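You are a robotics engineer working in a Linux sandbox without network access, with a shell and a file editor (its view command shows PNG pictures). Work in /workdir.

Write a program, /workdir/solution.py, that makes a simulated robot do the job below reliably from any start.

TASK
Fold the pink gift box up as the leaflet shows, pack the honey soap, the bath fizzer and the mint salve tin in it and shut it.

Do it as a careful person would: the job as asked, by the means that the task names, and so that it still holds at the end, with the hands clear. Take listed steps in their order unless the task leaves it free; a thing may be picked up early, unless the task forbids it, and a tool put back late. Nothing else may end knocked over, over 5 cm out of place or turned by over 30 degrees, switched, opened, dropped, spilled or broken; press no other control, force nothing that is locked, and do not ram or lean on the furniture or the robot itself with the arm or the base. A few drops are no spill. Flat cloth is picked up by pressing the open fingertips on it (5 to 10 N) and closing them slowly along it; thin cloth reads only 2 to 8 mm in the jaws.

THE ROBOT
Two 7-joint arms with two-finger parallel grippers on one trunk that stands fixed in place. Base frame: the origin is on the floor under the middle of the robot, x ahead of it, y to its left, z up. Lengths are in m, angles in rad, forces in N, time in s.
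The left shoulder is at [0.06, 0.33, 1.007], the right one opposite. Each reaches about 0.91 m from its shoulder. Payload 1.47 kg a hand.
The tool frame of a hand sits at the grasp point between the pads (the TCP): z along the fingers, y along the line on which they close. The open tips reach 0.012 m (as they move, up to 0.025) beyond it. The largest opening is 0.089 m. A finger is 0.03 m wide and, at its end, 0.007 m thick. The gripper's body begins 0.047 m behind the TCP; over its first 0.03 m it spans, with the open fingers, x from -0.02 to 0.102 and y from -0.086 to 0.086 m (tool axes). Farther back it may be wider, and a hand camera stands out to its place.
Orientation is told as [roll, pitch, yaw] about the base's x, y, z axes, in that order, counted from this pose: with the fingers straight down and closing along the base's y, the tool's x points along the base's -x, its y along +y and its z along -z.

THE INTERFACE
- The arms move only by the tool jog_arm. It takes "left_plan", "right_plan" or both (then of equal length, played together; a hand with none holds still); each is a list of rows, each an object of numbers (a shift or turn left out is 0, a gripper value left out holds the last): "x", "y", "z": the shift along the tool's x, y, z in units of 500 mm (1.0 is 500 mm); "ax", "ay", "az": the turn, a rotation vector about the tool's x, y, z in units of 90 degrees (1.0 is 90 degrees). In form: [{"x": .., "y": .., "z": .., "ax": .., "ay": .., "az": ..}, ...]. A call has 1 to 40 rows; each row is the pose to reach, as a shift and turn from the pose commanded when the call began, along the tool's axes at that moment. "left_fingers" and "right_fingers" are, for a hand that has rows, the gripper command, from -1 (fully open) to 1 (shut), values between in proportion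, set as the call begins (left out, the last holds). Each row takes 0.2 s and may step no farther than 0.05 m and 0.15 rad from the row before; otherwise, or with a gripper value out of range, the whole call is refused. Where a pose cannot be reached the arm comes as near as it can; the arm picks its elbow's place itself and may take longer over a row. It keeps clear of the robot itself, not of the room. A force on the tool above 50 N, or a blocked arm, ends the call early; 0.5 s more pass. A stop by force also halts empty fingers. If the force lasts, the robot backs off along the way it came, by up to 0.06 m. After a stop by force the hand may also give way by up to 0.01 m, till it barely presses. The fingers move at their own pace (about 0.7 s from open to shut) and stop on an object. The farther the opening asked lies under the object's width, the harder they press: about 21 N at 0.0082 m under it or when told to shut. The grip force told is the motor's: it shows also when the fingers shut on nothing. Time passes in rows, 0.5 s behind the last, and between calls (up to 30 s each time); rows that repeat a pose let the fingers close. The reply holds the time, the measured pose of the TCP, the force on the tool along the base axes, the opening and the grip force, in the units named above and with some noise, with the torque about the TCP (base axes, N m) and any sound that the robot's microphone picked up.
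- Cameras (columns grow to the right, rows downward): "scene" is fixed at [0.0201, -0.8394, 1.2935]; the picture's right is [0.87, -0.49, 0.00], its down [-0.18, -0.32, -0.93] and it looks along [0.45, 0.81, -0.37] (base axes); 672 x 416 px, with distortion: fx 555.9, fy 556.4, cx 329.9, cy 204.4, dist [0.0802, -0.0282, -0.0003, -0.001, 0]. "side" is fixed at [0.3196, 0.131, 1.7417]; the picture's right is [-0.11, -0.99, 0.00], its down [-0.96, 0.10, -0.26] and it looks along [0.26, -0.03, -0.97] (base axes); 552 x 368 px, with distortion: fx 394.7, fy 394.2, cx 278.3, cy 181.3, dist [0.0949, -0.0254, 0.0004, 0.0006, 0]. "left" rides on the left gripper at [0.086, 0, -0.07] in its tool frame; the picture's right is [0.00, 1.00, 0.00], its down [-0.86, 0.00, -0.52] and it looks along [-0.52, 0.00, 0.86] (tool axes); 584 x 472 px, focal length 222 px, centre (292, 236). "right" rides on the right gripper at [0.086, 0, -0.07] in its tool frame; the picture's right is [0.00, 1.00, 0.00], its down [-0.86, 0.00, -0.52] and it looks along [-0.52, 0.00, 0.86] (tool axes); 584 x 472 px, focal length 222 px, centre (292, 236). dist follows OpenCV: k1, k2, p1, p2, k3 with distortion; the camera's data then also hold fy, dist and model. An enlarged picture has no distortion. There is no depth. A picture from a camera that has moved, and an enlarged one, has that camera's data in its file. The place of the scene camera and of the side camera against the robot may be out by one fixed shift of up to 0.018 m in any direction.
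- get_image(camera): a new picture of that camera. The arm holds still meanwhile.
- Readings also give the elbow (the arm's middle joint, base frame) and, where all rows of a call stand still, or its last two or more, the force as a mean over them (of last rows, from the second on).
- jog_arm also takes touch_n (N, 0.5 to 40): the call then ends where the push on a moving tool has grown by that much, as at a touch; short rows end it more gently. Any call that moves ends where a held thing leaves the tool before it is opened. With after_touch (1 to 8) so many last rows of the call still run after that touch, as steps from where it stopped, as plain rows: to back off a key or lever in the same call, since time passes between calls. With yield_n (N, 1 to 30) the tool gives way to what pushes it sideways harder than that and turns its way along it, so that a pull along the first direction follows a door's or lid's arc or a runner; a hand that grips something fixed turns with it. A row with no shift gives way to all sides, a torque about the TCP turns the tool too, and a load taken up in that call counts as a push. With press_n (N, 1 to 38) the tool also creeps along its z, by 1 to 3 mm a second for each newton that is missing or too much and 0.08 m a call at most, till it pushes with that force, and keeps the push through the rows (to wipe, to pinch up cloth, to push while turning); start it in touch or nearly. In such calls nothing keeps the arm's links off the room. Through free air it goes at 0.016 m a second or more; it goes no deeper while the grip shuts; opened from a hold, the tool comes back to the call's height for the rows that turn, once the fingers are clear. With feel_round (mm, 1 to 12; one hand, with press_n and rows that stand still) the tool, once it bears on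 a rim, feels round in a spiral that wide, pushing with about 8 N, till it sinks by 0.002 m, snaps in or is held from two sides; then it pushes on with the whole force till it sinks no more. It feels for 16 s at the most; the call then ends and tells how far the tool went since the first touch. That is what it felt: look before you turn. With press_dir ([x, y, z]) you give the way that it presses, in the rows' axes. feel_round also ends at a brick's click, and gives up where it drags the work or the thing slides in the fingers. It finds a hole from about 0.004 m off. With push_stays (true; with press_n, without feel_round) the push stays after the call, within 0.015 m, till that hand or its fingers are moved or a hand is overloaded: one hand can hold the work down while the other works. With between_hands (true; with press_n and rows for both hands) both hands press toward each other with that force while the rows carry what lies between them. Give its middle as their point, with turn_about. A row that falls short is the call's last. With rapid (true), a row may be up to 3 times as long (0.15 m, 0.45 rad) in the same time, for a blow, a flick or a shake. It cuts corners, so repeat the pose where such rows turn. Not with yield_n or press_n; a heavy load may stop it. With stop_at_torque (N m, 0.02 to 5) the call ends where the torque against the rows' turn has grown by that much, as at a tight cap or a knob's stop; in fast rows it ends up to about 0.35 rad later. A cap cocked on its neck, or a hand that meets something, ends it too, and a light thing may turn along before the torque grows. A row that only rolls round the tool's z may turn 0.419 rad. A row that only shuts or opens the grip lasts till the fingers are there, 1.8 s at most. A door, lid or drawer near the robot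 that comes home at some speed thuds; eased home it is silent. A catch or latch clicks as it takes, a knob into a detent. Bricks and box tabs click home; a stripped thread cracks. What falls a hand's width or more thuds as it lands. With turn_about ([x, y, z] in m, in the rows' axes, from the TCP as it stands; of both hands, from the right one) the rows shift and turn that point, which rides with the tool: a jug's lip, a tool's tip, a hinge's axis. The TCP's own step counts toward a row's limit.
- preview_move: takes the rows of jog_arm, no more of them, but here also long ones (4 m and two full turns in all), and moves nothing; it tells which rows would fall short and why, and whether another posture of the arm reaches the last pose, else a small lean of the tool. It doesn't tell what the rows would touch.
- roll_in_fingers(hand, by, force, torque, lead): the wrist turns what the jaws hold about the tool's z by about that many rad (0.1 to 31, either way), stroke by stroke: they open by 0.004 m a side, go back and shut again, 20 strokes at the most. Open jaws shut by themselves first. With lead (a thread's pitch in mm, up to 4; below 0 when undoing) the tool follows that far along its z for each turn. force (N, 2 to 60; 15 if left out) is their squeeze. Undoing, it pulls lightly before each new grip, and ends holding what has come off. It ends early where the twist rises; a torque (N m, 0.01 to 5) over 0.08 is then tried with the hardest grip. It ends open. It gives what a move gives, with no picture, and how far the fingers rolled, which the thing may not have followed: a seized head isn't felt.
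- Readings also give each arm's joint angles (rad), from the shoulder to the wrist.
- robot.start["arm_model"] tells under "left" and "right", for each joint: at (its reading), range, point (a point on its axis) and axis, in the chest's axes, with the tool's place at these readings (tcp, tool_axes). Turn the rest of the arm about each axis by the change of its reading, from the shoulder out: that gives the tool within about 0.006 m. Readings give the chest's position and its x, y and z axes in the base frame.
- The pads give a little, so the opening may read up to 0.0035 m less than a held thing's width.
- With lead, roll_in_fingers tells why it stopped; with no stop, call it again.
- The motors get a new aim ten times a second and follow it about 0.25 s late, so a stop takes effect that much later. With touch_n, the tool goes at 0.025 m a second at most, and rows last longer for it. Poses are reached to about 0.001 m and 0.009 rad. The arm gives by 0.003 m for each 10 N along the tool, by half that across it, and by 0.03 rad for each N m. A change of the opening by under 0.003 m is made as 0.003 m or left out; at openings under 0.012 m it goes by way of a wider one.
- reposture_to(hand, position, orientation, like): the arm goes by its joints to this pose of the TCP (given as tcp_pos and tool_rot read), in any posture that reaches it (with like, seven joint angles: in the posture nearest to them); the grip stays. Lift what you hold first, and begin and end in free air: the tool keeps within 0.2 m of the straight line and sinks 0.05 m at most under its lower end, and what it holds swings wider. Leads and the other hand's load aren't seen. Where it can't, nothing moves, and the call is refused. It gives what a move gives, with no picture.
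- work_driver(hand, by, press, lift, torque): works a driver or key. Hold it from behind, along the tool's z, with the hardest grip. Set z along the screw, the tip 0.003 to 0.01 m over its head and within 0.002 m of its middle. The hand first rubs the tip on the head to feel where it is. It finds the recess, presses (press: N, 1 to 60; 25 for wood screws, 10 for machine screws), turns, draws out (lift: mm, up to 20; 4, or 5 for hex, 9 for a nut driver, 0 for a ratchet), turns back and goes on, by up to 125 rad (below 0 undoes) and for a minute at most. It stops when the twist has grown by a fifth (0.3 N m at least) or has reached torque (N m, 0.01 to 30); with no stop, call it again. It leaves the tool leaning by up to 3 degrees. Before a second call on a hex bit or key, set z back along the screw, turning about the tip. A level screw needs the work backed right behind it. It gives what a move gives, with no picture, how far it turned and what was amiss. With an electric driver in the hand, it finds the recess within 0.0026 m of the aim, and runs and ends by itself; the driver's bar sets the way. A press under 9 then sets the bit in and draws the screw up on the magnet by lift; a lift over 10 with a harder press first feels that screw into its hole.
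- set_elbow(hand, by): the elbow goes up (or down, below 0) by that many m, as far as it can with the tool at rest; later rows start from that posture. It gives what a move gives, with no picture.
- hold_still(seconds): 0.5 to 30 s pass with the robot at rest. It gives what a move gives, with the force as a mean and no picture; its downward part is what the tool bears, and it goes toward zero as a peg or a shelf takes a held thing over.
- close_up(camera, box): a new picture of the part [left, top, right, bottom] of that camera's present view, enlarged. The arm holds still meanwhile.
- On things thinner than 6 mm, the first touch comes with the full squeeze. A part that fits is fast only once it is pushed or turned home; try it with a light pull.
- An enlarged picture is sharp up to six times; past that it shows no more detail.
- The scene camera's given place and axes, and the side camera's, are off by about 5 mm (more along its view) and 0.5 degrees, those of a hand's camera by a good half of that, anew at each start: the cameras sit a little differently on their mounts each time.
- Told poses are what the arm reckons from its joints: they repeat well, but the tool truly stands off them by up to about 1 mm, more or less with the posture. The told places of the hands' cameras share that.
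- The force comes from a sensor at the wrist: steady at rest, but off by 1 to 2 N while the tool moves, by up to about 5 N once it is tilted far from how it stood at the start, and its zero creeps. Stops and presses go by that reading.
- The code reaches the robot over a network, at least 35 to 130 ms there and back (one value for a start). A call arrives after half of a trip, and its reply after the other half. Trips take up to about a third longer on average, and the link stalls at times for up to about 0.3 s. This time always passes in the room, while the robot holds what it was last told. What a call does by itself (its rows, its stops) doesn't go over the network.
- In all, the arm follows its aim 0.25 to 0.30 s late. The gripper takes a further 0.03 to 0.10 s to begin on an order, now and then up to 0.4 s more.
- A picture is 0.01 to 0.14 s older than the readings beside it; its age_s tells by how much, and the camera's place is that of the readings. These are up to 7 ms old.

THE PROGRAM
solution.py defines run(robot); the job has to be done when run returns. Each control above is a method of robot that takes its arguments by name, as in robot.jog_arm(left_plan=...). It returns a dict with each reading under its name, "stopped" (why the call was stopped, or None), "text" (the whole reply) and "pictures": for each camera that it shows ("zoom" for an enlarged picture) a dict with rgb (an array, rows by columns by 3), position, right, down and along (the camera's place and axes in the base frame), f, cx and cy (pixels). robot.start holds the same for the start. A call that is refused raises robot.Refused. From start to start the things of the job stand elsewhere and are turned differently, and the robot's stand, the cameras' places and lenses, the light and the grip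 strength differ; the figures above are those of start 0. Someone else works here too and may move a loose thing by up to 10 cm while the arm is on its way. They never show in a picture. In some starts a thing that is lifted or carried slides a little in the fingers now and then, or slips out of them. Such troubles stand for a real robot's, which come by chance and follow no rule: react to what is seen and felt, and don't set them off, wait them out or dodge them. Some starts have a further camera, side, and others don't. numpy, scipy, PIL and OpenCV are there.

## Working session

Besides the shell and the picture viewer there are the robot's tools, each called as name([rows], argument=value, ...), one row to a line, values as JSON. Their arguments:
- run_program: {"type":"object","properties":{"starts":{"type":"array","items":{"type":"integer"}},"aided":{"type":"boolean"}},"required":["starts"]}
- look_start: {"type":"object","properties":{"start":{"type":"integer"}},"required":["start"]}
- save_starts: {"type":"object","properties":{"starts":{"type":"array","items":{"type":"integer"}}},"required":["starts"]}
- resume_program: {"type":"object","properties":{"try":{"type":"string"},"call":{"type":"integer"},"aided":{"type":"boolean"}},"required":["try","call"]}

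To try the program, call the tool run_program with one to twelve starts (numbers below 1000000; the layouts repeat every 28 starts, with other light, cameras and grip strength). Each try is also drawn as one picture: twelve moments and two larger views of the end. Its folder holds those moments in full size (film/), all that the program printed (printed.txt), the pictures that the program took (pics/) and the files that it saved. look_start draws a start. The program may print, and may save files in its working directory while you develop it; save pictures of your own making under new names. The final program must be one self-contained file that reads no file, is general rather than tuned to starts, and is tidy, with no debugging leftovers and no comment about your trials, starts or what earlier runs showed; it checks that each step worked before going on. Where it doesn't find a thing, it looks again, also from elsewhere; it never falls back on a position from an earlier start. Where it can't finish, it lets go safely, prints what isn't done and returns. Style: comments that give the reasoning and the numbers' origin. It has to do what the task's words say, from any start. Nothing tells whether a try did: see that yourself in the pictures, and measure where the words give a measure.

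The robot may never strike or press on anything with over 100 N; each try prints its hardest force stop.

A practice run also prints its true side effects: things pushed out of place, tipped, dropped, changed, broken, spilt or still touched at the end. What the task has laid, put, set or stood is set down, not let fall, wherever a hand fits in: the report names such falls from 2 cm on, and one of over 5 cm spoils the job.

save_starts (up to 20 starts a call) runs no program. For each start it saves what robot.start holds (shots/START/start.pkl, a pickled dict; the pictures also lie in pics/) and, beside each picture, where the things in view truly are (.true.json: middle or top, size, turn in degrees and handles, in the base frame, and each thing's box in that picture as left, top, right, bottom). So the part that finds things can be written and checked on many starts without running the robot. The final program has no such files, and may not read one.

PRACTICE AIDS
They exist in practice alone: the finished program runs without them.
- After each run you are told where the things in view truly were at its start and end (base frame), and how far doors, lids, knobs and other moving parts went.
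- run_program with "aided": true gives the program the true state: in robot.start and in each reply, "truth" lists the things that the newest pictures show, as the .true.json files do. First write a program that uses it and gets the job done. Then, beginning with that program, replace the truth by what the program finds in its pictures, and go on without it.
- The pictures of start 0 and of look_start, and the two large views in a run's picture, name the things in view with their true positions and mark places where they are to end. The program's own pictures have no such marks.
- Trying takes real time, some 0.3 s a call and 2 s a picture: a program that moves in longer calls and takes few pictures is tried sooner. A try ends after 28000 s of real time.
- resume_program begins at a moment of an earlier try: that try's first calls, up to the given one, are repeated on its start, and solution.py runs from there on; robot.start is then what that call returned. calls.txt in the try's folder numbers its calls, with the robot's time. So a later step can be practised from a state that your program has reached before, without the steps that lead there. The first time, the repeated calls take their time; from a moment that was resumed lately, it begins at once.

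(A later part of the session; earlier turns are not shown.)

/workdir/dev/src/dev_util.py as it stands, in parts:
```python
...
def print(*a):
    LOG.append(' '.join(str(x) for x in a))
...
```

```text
truly, at the start (base frame, m): pink gift box middle [0.566, 0.139, 0.741], turned 12.0 degrees; honey soap middle [0.52, -0.14, 0.75], turned 80.0 degrees; pink gift box inside top [0.566, 0.141, 0.743], turned 12.0 degrees; bath fizzer middle [0.673, -0.241, 0.75], turned -62.0 degrees; mint salve tin middle [0.627, -0.12, 0.749], turned 15.0 degrees; pink gift box left side middle [0.457, 0.117, 0.741], turned to 0.0 degrees (shut 90.0, open 0.0); pink gift box left back ear middle [0.436, 0.22, 0.741], turned to 0.0 degrees (shut 90.0, open 0.0); pink gift box back wall middle [0.544, 0.243, 0.741], turned to -0.0 degrees (shut 90.0, open 0.0); pink gift box left front ear middle [0.479, 0.011, 0.741], turned to -0.0 degrees (shut 90.0, open 0.0); pink gift box left lid wing middle [0.424, 0.325, 0.741], turned to 0.0 degrees (shut 90.0, open 0.0); pink gift box front wall middle [0.588, 0.035, 0.741], turned to -0.0 degrees (shut 90.0, open 0.0); pink gift box lid middle [0.524, 0.342, 0.741], turned to 0.0 degrees (shut 90.0, open 0.0); pink gift box wall top middle [0.594, 0.008, 0.741], turned to -0.0 degrees (shut 90.0, open 0.0); pink gift box right side middle [0.675, 0.162, 0.741], turned to 0.0 degrees (shut 90.0, open 0.0); pink gift box right back ear middle [0.653, 0.266, 0.741], turned to 0.0 degrees (shut 90.0, open 0.0); pink gift box inner wall middle [0.599, -0.019, 0.741], turned to 0.0 degrees (shut 90.0, open 0.0)
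truly, at the end (base frame, m): pink gift box middle [0.517, 0.102, 0.741], turned 0.0 degrees; honey soap middle [0.479, 0.096, 0.753], turned 90.0 degrees; pink gift box inside top [0.517, 0.103, 0.743], turned 0.0 degrees; bath fizzer middle [0.551, 0.076, 0.753], turned -2.0 degrees; mint salve tin middle [0.551, 0.134, 0.753], turned 75.0 degrees; pink gift box left back ear middle [0.458, 0.18, 0.766], turned to 89.4 degrees (shut 90.0, open 0.0); pink gift box back wall middle [0.517, 0.184, 0.766], turned to 87.4 degrees (shut 90.0, open 0.0); pink gift box right back ear middle [0.576, 0.18, 0.766], turned to 89.4 degrees (shut 90.0, open 0.0); pink gift box lid middle [0.517, 0.109, 0.791], turned to 92.1 degrees (shut 90.0, open 0.0); pink gift box left lid wing middle [0.434, 0.106, 0.772], turned to 87.7 degrees (shut 90.0, open 0.0); pink gift box left side middle [0.43, 0.102, 0.766], turned to 89.2 degrees (shut 90.0, open 0.0); pink gift box right lid wing middle [0.599, 0.105, 0.772], turned to 87.7 degrees (shut 90.0, open 0.0); pink gift box wall top middle [0.516, 0.023, 0.791], turned to 88.9 degrees (shut 90.0, open 0.0); pink gift box right side middle [0.603, 0.101, 0.766], turned to 89.2 degrees (shut 90.0, open 0.0); pink gift box left front ear middle [0.459, 0.023, 0.766], turned to 89.6 degrees (shut 90.0, open 0.0); pink gift box front wall middle [0.516, 0.02, 0.766], turned to 89.4 degrees (shut 90.0, open 0.0)
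truly, parts that move: pink gift box left side turns from 90 (shut) to 0 (open) degrees: 0 at the start, 0 to 146.4 on the way, 89.2 at the end; pink gift box left back ear turns from 90 (shut) to 0 (open) degrees: 0 at the start, -24.3 to 146.6 on the way, 89.4 at the end; pink gift box back wall turns from 90 (shut) to 0 (open) degrees: -0 at the start, -1.9 to 90.5 on the way, 87.4 at the end; pink gift box left front ear turns from 90 (shut) to 0 (open) degrees: -0 at the start, -23.9 to 146.5 on the way, 89.6 at the end; pink gift box left lid wing turns from 90 (shut) to 0 (open) degrees: 0 at the start, 0 to 147.4 on the way, 87.7 at the end; pink gift box front wall turns from 90 (shut) to 0 (open) degrees: -0 at the start, -0 to 90.8 on the way, 89.4 at the end; pink gift box lid turns from 90 (shut) to 0 (open) degrees: 0 at the start, -2.5 to 92.1 on the way, 92.1 at the end; pink gift box wall top turns from 90 (shut) to 0 (open) degrees: -0 at the start, -0 to 98.1 on the way, 88.9 at the end
The box is folded, packed and shut.

start 1165: the program ran to its end; ended at 1129 s after 534 calls; force stops 0; side effects: none; picture: runs/088_start1165/film.png
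truly, at the start (base frame, m): pink gift box middle [0.568, 0.246, 0.741], turned 34.0 degrees; honey soap middle [0.515, 0.003, 0.75], turned -160.0 degrees; pink gift box inside top [0.567, 0.247, 0.743], turned 34.0 degrees; bath fizzer middle [0.721, 0.028, 0.75], turned 16.0 degrees; mint salve tin middle [0.644, -0.013, 0.749], turned -6.0 degrees; pink gift box back wall middle [0.509, 0.334, 0.741], turned to -0.0 degrees (shut 90.0, open 0.0); pink gift box lid middle [0.452, 0.417, 0.741], turned to 0.0 degrees (shut 90.0, open 0.0); pink gift box left lid wing middle [0.367, 0.363, 0.741], turned to 0.0 degrees (shut 90.0, open 0.0); pink gift box left back ear middle [0.417, 0.271, 0.741], turned to 0.0 degrees (shut 90.0, open 0.0); pink gift box right lid wing middle [0.533, 0.476, 0.741], turned to 0.0 degrees (shut 90.0, open 0.0); pink gift box right back ear middle [0.601, 0.395, 0.741], turned to 0.0 degrees (shut 90.0, open 0.0); pink gift box lid flap middle [0.398, 0.497, 0.741], turned to 0.0 degrees (shut 90.0, open 0.0); pink gift box left side middle [0.476, 0.183, 0.741], turned to 0.0 degrees (shut 90.0, open 0.0); pink gift box right side middle [0.66, 0.308, 0.741], turned to 0.0 degrees (shut 90.0, open 0.0); pink gift box left front ear middle [0.537, 0.094, 0.741], turned to -0.0 degrees (shut 90.0, open 0.0); pink gift box front wall middle [0.628, 0.158, 0.741], turned to -0.0 degrees (shut 90.0, open 0.0)
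truly, at the end (base frame, m): pink gift box middle [0.517, 0.101, 0.741], turned 0.0 degrees; honey soap middle [0.48, 0.1, 0.753], turned -90.0 degrees; pink gift box inside top [0.517, 0.103, 0.743], turned 0.0 degrees; bath fizzer middle [0.551, 0.076, 0.753], turned 91.0 degrees; mint salve tin middle [0.551, 0.133, 0.753], turned 69.0 degrees; pink gift box left back ear middle [0.458, 0.179, 0.766], turned to 89.4 degrees (shut 90.0, open 0.0); pink gift box back wall middle [0.517, 0.184, 0.766], turned to 87.4 degrees (shut 90.0, open 0.0); pink gift box lid middle [0.517, 0.108, 0.791], turned to 92.3 degrees (shut 90.0, open 0.0); pink gift box left lid wing middle [0.435, 0.105, 0.772], turned to 87.9 degrees (shut 90.0, open 0.0); pink gift box left side middle [0.431, 0.101, 0.766], turned to 89.6 degrees (shut 90.0, open 0.0); pink gift box right lid wing middle [0.6, 0.105, 0.772], turned to 87.8 degrees (shut 90.0, open 0.0); pink gift box wall top middle [0.518, 0.022, 0.79], turned to 92.2 degrees (shut 90.0, open 0.0); pink gift box right side middle [0.604, 0.101, 0.766], turned to 89.6 degrees (shut 90.0, open 0.0); pink gift box left front ear middle [0.46, 0.023, 0.766], turned to 89.6 degrees (shut 90.0, open 0.0); pink gift box front wall middle [0.518, 0.019, 0.766], turned to 89.4 degrees (shut 90.0, open 0.0)
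truly, parts that move: pink gift box back wall turns from 90 (shut) to 0 (open) degrees: -0 at the start, -1.8 to 90.5 on the way, 87.4 at the end; pink gift box lid turns from 90 (shut) to 0 (open) degrees: 0 at the start, -2.5 to 92.3 on the way, 92.3 at the end; pink gift box left lid wing turns from 90 (shut) to 0 (open) degrees: 0 at the start, 0 to 147.8 on the way, 87.9 at the end; pink gift box left back ear turns from 90 (shut) to 0 (open) degrees: 0 at the start, -24.8 to 146.2 on the way, 89.4 at the end; pink gift box right lid wing turns from 90 (shut) to 0 (open) degrees: 0 at the start, -0.2 to 146.6 on the way, 87.8 at the end; pink gift box right back ear turns from 90 (shut) to 0 (open) degrees: 0 at the start, -23.3 to 146.3 on the way, 89.4 at the end; pink gift box lid flap turns from 90 (shut) to 0 (open) degrees: 0 at the start, -2.4 to 121.4 on the way, 87.3 at the end; pink gift box left side turns from 90 (shut) to 0 (open) degrees: 0 at the start, 0 to 146.6 on the way, 89.6 at the end
The box is folded, packed and shut.

start 1166: the program ran to its end; ended at 1082 s after 509 calls; force stops 0; side effects: none; picture: runs/088_start1166/film.png
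truly, at the start (base frame, m): pink gift box middle [0.592, 0.163, 0.741], turned -23.0 degrees; honey soap middle [0.675, -0.091, 0.75], turned 8.0 degrees; pink gift box inside top [0.592, 0.164, 0.743], turned -23.0 degrees; bath fizzer middle [0.528, -0.261, 0.75], turned -96.0 degrees; mint salve tin middle [0.775, -0.297, 0.749], turned 30.0 degrees; pink gift box left front ear middle [0.448, 0.107, 0.741], turned to -0.0 degrees (shut 90.0, open 0.0); pink gift box left side middle [0.489, 0.206, 0.741], turned to 0.0 degrees (shut 90.0, open 0.0); pink gift box front wall middle [0.55, 0.065, 0.741], turned to -0.0 degrees (shut 90.0, open 0.0); pink gift box wall top middle [0.539, 0.039, 0.741], turned to -0.0 degrees (shut 90.0, open 0.0); pink gift box inner wall middle [0.529, 0.014, 0.741], turned to 0.0 degrees (shut 90.0, open 0.0); pink gift box left back ear middle [0.531, 0.303, 0.741], turned to 0.0 degrees (shut 90.0, open 0.0); pink gift box back wall middle [0.633, 0.26, 0.741], turned to -0.0 degrees (shut 90.0, open 0.0); pink gift box right front ear middle [0.652, 0.02, 0.741], turned to -0.0 degrees (shut 90.0, open 0.0); pink gift box right side middle [0.694, 0.119, 0.741], turned to 0.0 degrees (shut 90.0, open 0.0); pink gift box left lid wing middle [0.581, 0.396, 0.741], turned to 0.0 degrees (shut 90.0, open 0.0); pink gift box right back ear middle [0.735, 0.217, 0.741], turned to 0.0 degrees (shut 90.0, open 0.0)
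truly, at the end (base frame, m): pink gift box middle [0.515, 0.1, 0.741], turned 0.0 degrees; honey soap middle [0.479, 0.098, 0.753], turned 90.0 degrees; pink gift box inside top [0.515, 0.102, 0.743], turned 0.0 degrees; bath fizzer middle [0.55, 0.071, 0.753], turned -37.0 degrees; mint salve tin middle [0.552, 0.129, 0.753], turned 90.0 degrees; pink gift box left back ear middle [0.456, 0.179, 0.766], turned to 89.4 degrees (shut 90.0, open 0.0); pink gift box back wall middle [0.516, 0.183, 0.766], turned to 87.4 degrees (shut 90.0, open 0.0); pink gift box right back ear middle [0.575, 0.178, 0.766], turned to 89.4 degrees (shut 90.0, open 0.0); pink gift box lid middle [0.515, 0.107, 0.791], turned to 92.1 degrees (shut 90.0, open 0.0); pink gift box left lid wing middle [0.433, 0.104, 0.772], turned to 88.3 degrees (shut 90.0, open 0.0); pink gift box left side middle [0.428, 0.1, 0.766], turned to 89.2 degrees (shut 90.0, open 0.0); pink gift box right lid wing middle [0.598, 0.104, 0.772], turned to 87.7 degrees (shut 90.0, open 0.0); pink gift box wall top middle [0.515, 0.022, 0.791], turned to 87.9 degrees (shut 90.0, open 0.0); pink gift box left front ear middle [0.458, 0.022, 0.766], turned to 89.6 degrees (shut 90.0, open 0.0); pink gift box right side middle [0.602, 0.1, 0.766], turned to 89.2 degrees (shut 90.0, open 0.0); pink gift box front wall middle [0.515, 0.018, 0.766], turned to 89.4 degrees (shut 90.0, open 0.0)
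truly, parts that move: pink gift box left front ear turns from 90 (shut) to 0 (open) degrees: -0 at the start, -23.5 to 145.9 on the way, 89.6 at the end; pink gift box left side turns from 90 (shut) to 0 (open) degrees: 0 at the start, 0 to 146.3 on the way, 89.2 at the end; pink gift box front wall turns from 90 (shut) to 0 (open) degrees: -0 at the start, -0 to 90.6 on the way, 89.4 at the end; pink gift box wall top turns from 90 (shut) to 0 (open) degrees: -0 at the start, -0 to 98.3 on the way, 87.9 at the end; pink gift box inner wall turns from 90 (shut) to 0 (open) degrees: 0 at the start, 0 to 109.4 on the way, 91.3 at the end; pink gift box left back ear turns from 90 (shut) to 0 (open) degrees: 0 at the start, -23.9 to 146.6 on the way, 89.4 at the end; pink gift box back wall turns from 90 (shut) to 0 (open) degrees: -0 at the start, -1.9 to 90.5 on the way, 87.4 at the end; pink gift box right front ear turns from 90 (shut) to 0 (open) degrees: -0 at the start, -24.4 to 146.3 on the way, 89.6 at the end
Trouble: the right hand was stopped (stopped in row 4 (right hand): the held thing left the tool; the commanded pose is now the measured one). Letting go.
The box is folded, packed and shut.

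start 1167: the program ran to its end; ended at 1052 s after 489 calls; force stops 0; side effects: none; picture: runs/088_start1167/film.png
truly, at the start (base frame, m): pink gift box middle [0.529, 0.098, 0.741], turned 20.0 degrees; honey soap middle [0.581, -0.289, 0.75], turned 162.0 degrees; pink gift box inside top [0.528, 0.099, 0.743], turned 20.0 degrees; bath fizzer middle [0.541, -0.165, 0.75], turned -106.0 degrees; mint salve tin middle [0.716, -0.234, 0.749], turned 100.0 degrees; pink gift box left back ear middle [0.388, 0.159, 0.741], turned to 0.0 degrees (shut 90.0, open 0.0); pink gift box back wall middle [0.492, 0.198, 0.741], turned to -0.0 degrees (shut 90.0, open 0.0); pink gift box left side middle [0.424, 0.06, 0.741], turned to 0.0 degrees (shut 90.0, open 0.0); pink gift box left lid wing middle [0.362, 0.261, 0.741], turned to 0.0 degrees (shut 90.0, open 0.0); pink gift box lid middle [0.458, 0.292, 0.741], turned to -0.0 degrees (shut 90.0, open 0.0); pink gift box right back ear middle [0.597, 0.235, 0.741], turned to 0.0 degrees (shut 90.0, open 0.0); pink gift box right lid wing middle [0.551, 0.33, 0.741], turned to 0.0 degrees (shut 90.0, open 0.0); pink gift box right side middle [0.633, 0.136, 0.741], turned to 0.0 degrees (shut 90.0, open 0.0); pink gift box left front ear middle [0.462, -0.041, 0.741], turned to -0.0 degrees (shut 90.0, open 0.0); pink gift box lid flap middle [0.424, 0.383, 0.741], turned to 0.0 degrees (shut 90.0, open 0.0); pink gift box front wall middle [0.565, -0.002, 0.741], turned to -0.0 degrees (shut 90.0, open 0.0)
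truly, at the end (base frame, m): pink gift box middle [0.516, 0.103, 0.741], turned 0.0 degrees; honey soap middle [0.479, 0.1, 0.753], turned -90.0 degrees; pink gift box inside top [0.516, 0.105, 0.743], turned 0.0 degrees; bath fizzer middle [0.551, 0.077, 0.753], turned -32.0 degrees; mint salve tin middle [0.55, 0.134, 0.753], turned 160.0 degrees; pink gift box left back ear middle [0.456, 0.181, 0.766], turned to 89.4 degrees (shut 90.0, open 0.0); pink gift box back wall middle [0.516, 0.186, 0.766], turned to 87.4 degrees (shut 90.0, open 0.0); pink gift box right back ear middle [0.575, 0.181, 0.766], turned to 89.4 degrees (shut 90.0, open 0.0); pink gift box lid middle [0.516, 0.11, 0.791], turned to 92.4 degrees (shut 90.0, open 0.0); pink gift box left lid wing middle [0.433, 0.107, 0.772], turned to 87.8 degrees (shut 90.0, open 0.0); pink gift box left side middle [0.429, 0.103, 0.766], turned to 89.6 degrees (shut 90.0, open 0.0); pink gift box right lid wing middle [0.599, 0.107, 0.772], turned to 87.8 degrees (shut 90.0, open 0.0); pink gift box right side middle [0.603, 0.103, 0.766], turned to 89.6 degrees (shut 90.0, open 0.0); pink gift box wall top middle [0.516, 0.024, 0.79], turned to 91.9 degrees (shut 90.0, open 0.0); pink gift box left front ear middle [0.459, 0.024, 0.766], turned to 89.6 degrees (shut 90.0, open 0.0); pink gift box front wall middle [0.516, 0.021, 0.766], turned to 89.4 degrees (shut 90.0, open 0.0)
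truly, parts that move: pink gift box left back ear turns from 90 (shut) to 0 (open) degrees: 0 at the start, -23.8 to 146.4 on the way, 89.4 at the end; pink gift box back wall turns from 90 (shut) to 0 (open) degrees: -0 at the start, -1.8 to 90.5 on the way, 87.4 at the end; pink gift box left side turns from 90 (shut) to 0 (open) degrees: 0 at the start, 0 to 146.2 on the way, 89.6 at the end; pink gift box left lid wing turns from 90 (shut) to 0 (open) degrees: 0 at the start, 0 to 147.7 on the way, 87.8 at the end; pink gift box lid turns from 90 (shut) to 0 (open) degrees: -0 at the start, -2.8 to 92.4 on the way, 92.4 at the end; pink gift box right back ear turns from 90 (shut) to 0 (open) degrees: 0 at the start, -21.8 to 146.3 on the way, 89.4 at the end; pink gift box right lid wing turns from 90 (shut) to 0 (open) degrees: 0 at the start, -0.3 to 147.5 on the way, 87.8 at the end; pink gift box right side turns from 90 (shut) to 0 (open) degrees: 0 at the start, 0 to 145.6 on the way, 89.6 at the end
The box is folded, packed and shut.
```

```bash
cd /workdir && cmp solution.py dev/bak/solution_088.py && echo same && ls runs/088_start1159 runs/088_start1159/film && python3 - <<'E'
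from PIL import Image, ImageDraw
import glob
fs=sorted(glob.glob('runs/088_start*/film.png')); print(Image.open(fs[0]).size)
E
for s in 1157 1159 1160 1166; do echo "-- $s"; grep -n -i -E "left the tool|thud" runs/088_start$s/calls.txt | cut -c1-220; done; echo; echo thuds:; grep -il thud runs/088_start*/calls.txt; head -3 runs/088_start1159/calls.txt | cut -c1-200
```

```text
same
runs/088_start1159:
calls.txt
film
film.png
pics
printed.txt
solution.py

runs/088_start1159/film:
00_0s.png
01_39s.png
02_88s.png
03_124s.png
04_177s.png
05_247s.png
06_390s.png
07_539s.png
08_668s.png
09_785s.png
10_968s.png
11_1091s.png
(1280, 1000)
-- 1157
-- 1159
-- 1160
-- 1166

thuds:
1 5.6 s reposture_to
2 11.4 s reposture_to
3 11.4 s get_image
```

View /workdir/runs/088_start1159/film.png

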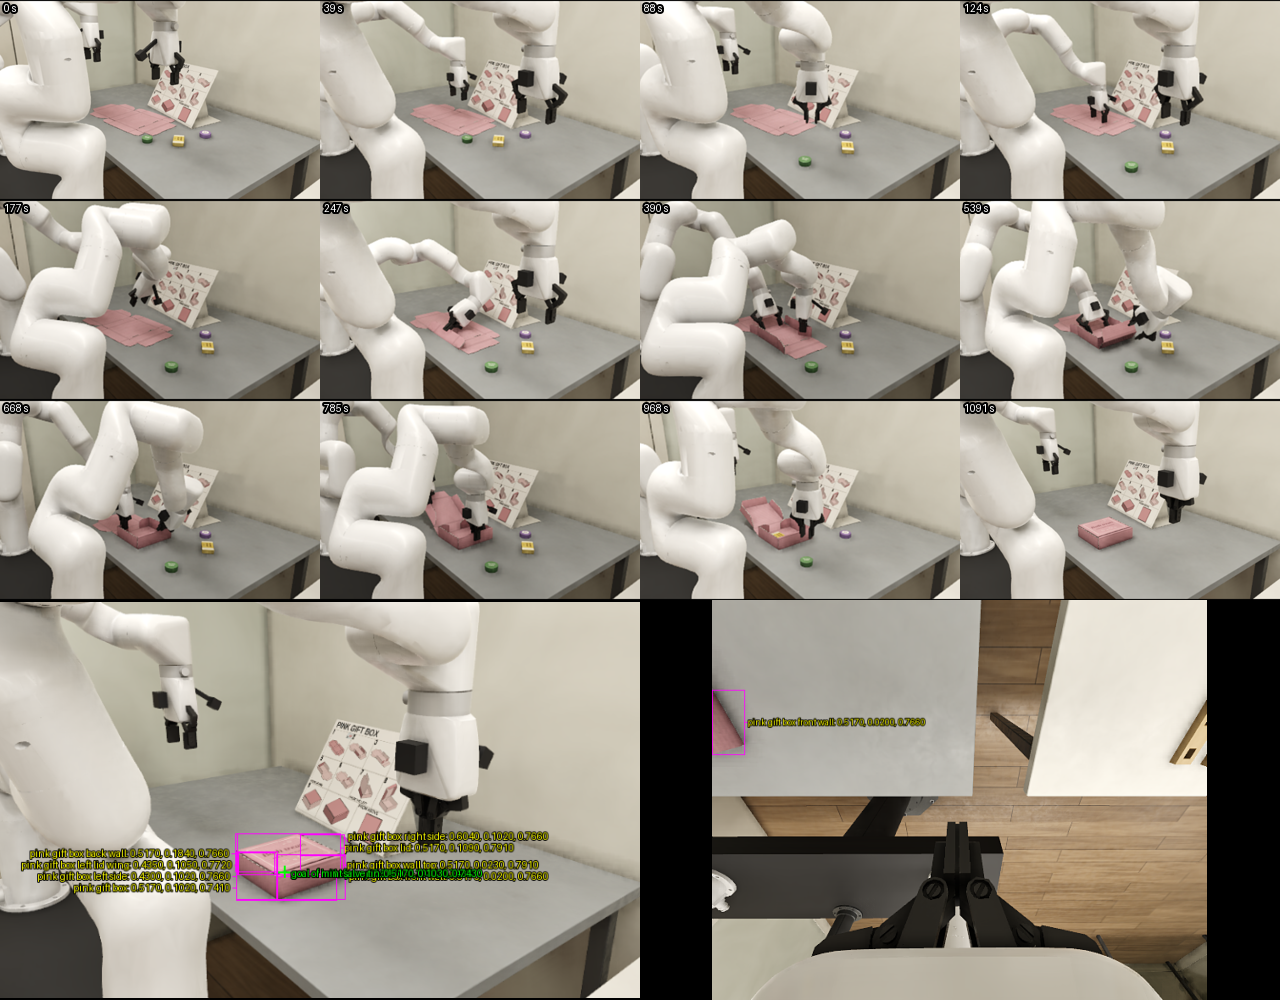

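```bash
cd /workdir && python3 - <<'E'
from PIL import Image, ImageDraw
import glob
ds=sorted(glob.glob('runs/088_start*'))
M=Image.new('RGB',(4*380,3*307))
for i,d in enumerate(ds):
    f=sorted(glob.glob(d+'/pics/*.png'))[-1]
    im=Image.open(f).convert('RGB').resize((380,307)); ImageDraw.Draw(im).text((4,4),d[-4:]+' '+f.split('/')[-1],fill=(255,0,0))
    M.paste(im,(380*(i%4),307*(i//4)))
M.save('dev/ends_088.png')
E
for s in 1157 1159 1160 1166; do echo "-- $s"; python3 - <<E
import re
L=[l.split() for l in open('/workdir/runs/088_start$s/calls.txt')]
print(len(L), [(l[0],l[1],' '.join(l[4:])) for l in L if len(l)>4][:12])
E
done
```

```text
-- 1157
538 []
-- 1159
541 []
-- 1160
521 []
-- 1166
509 []
```

View /workdir/dev/ends_088.png

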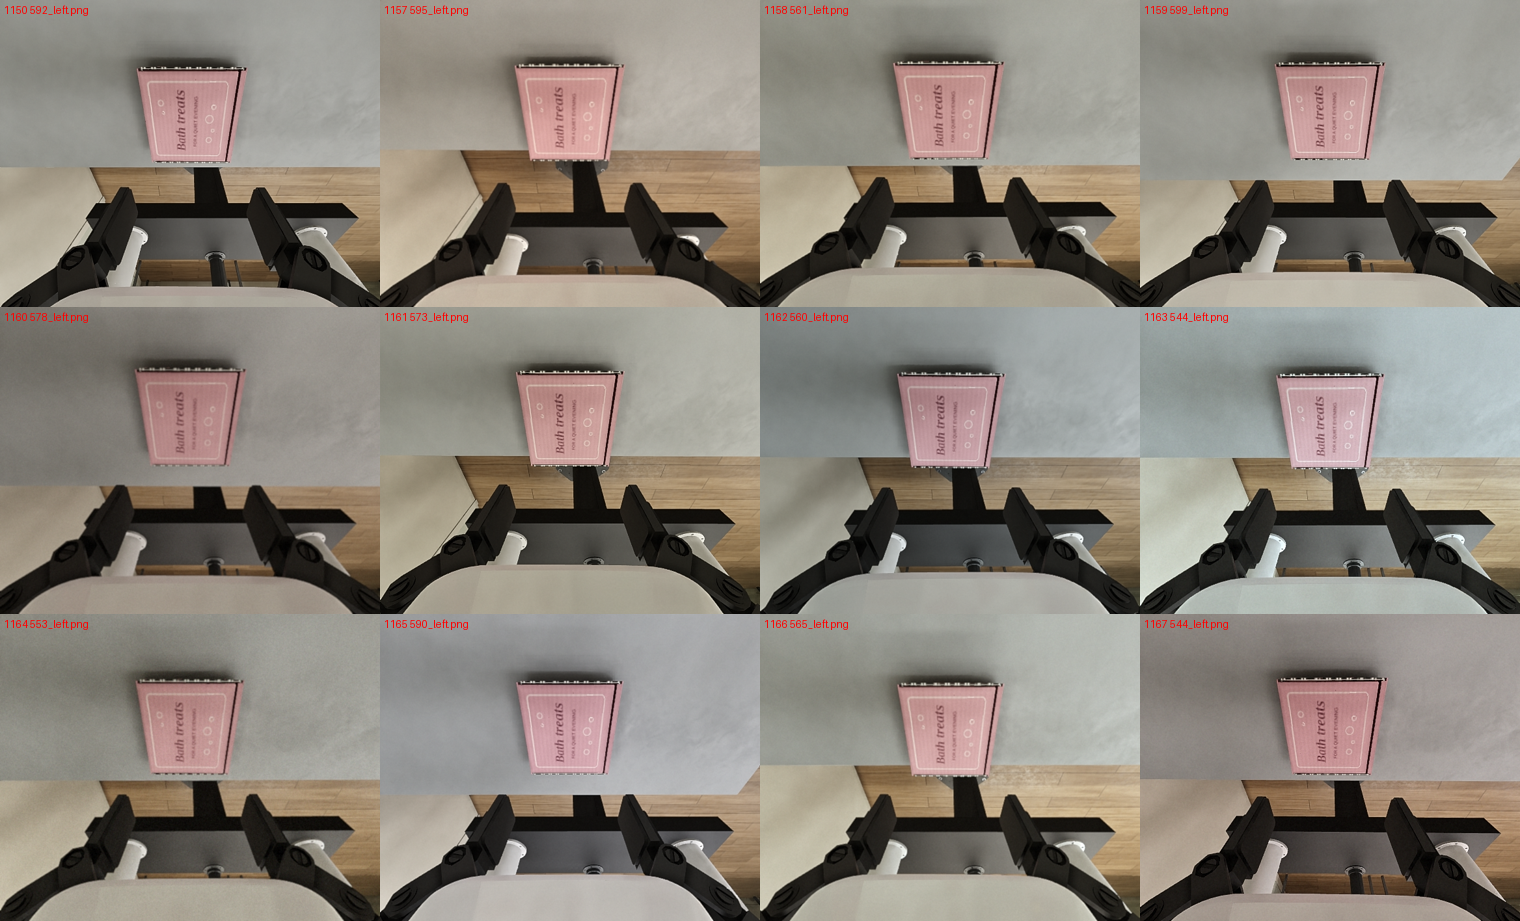

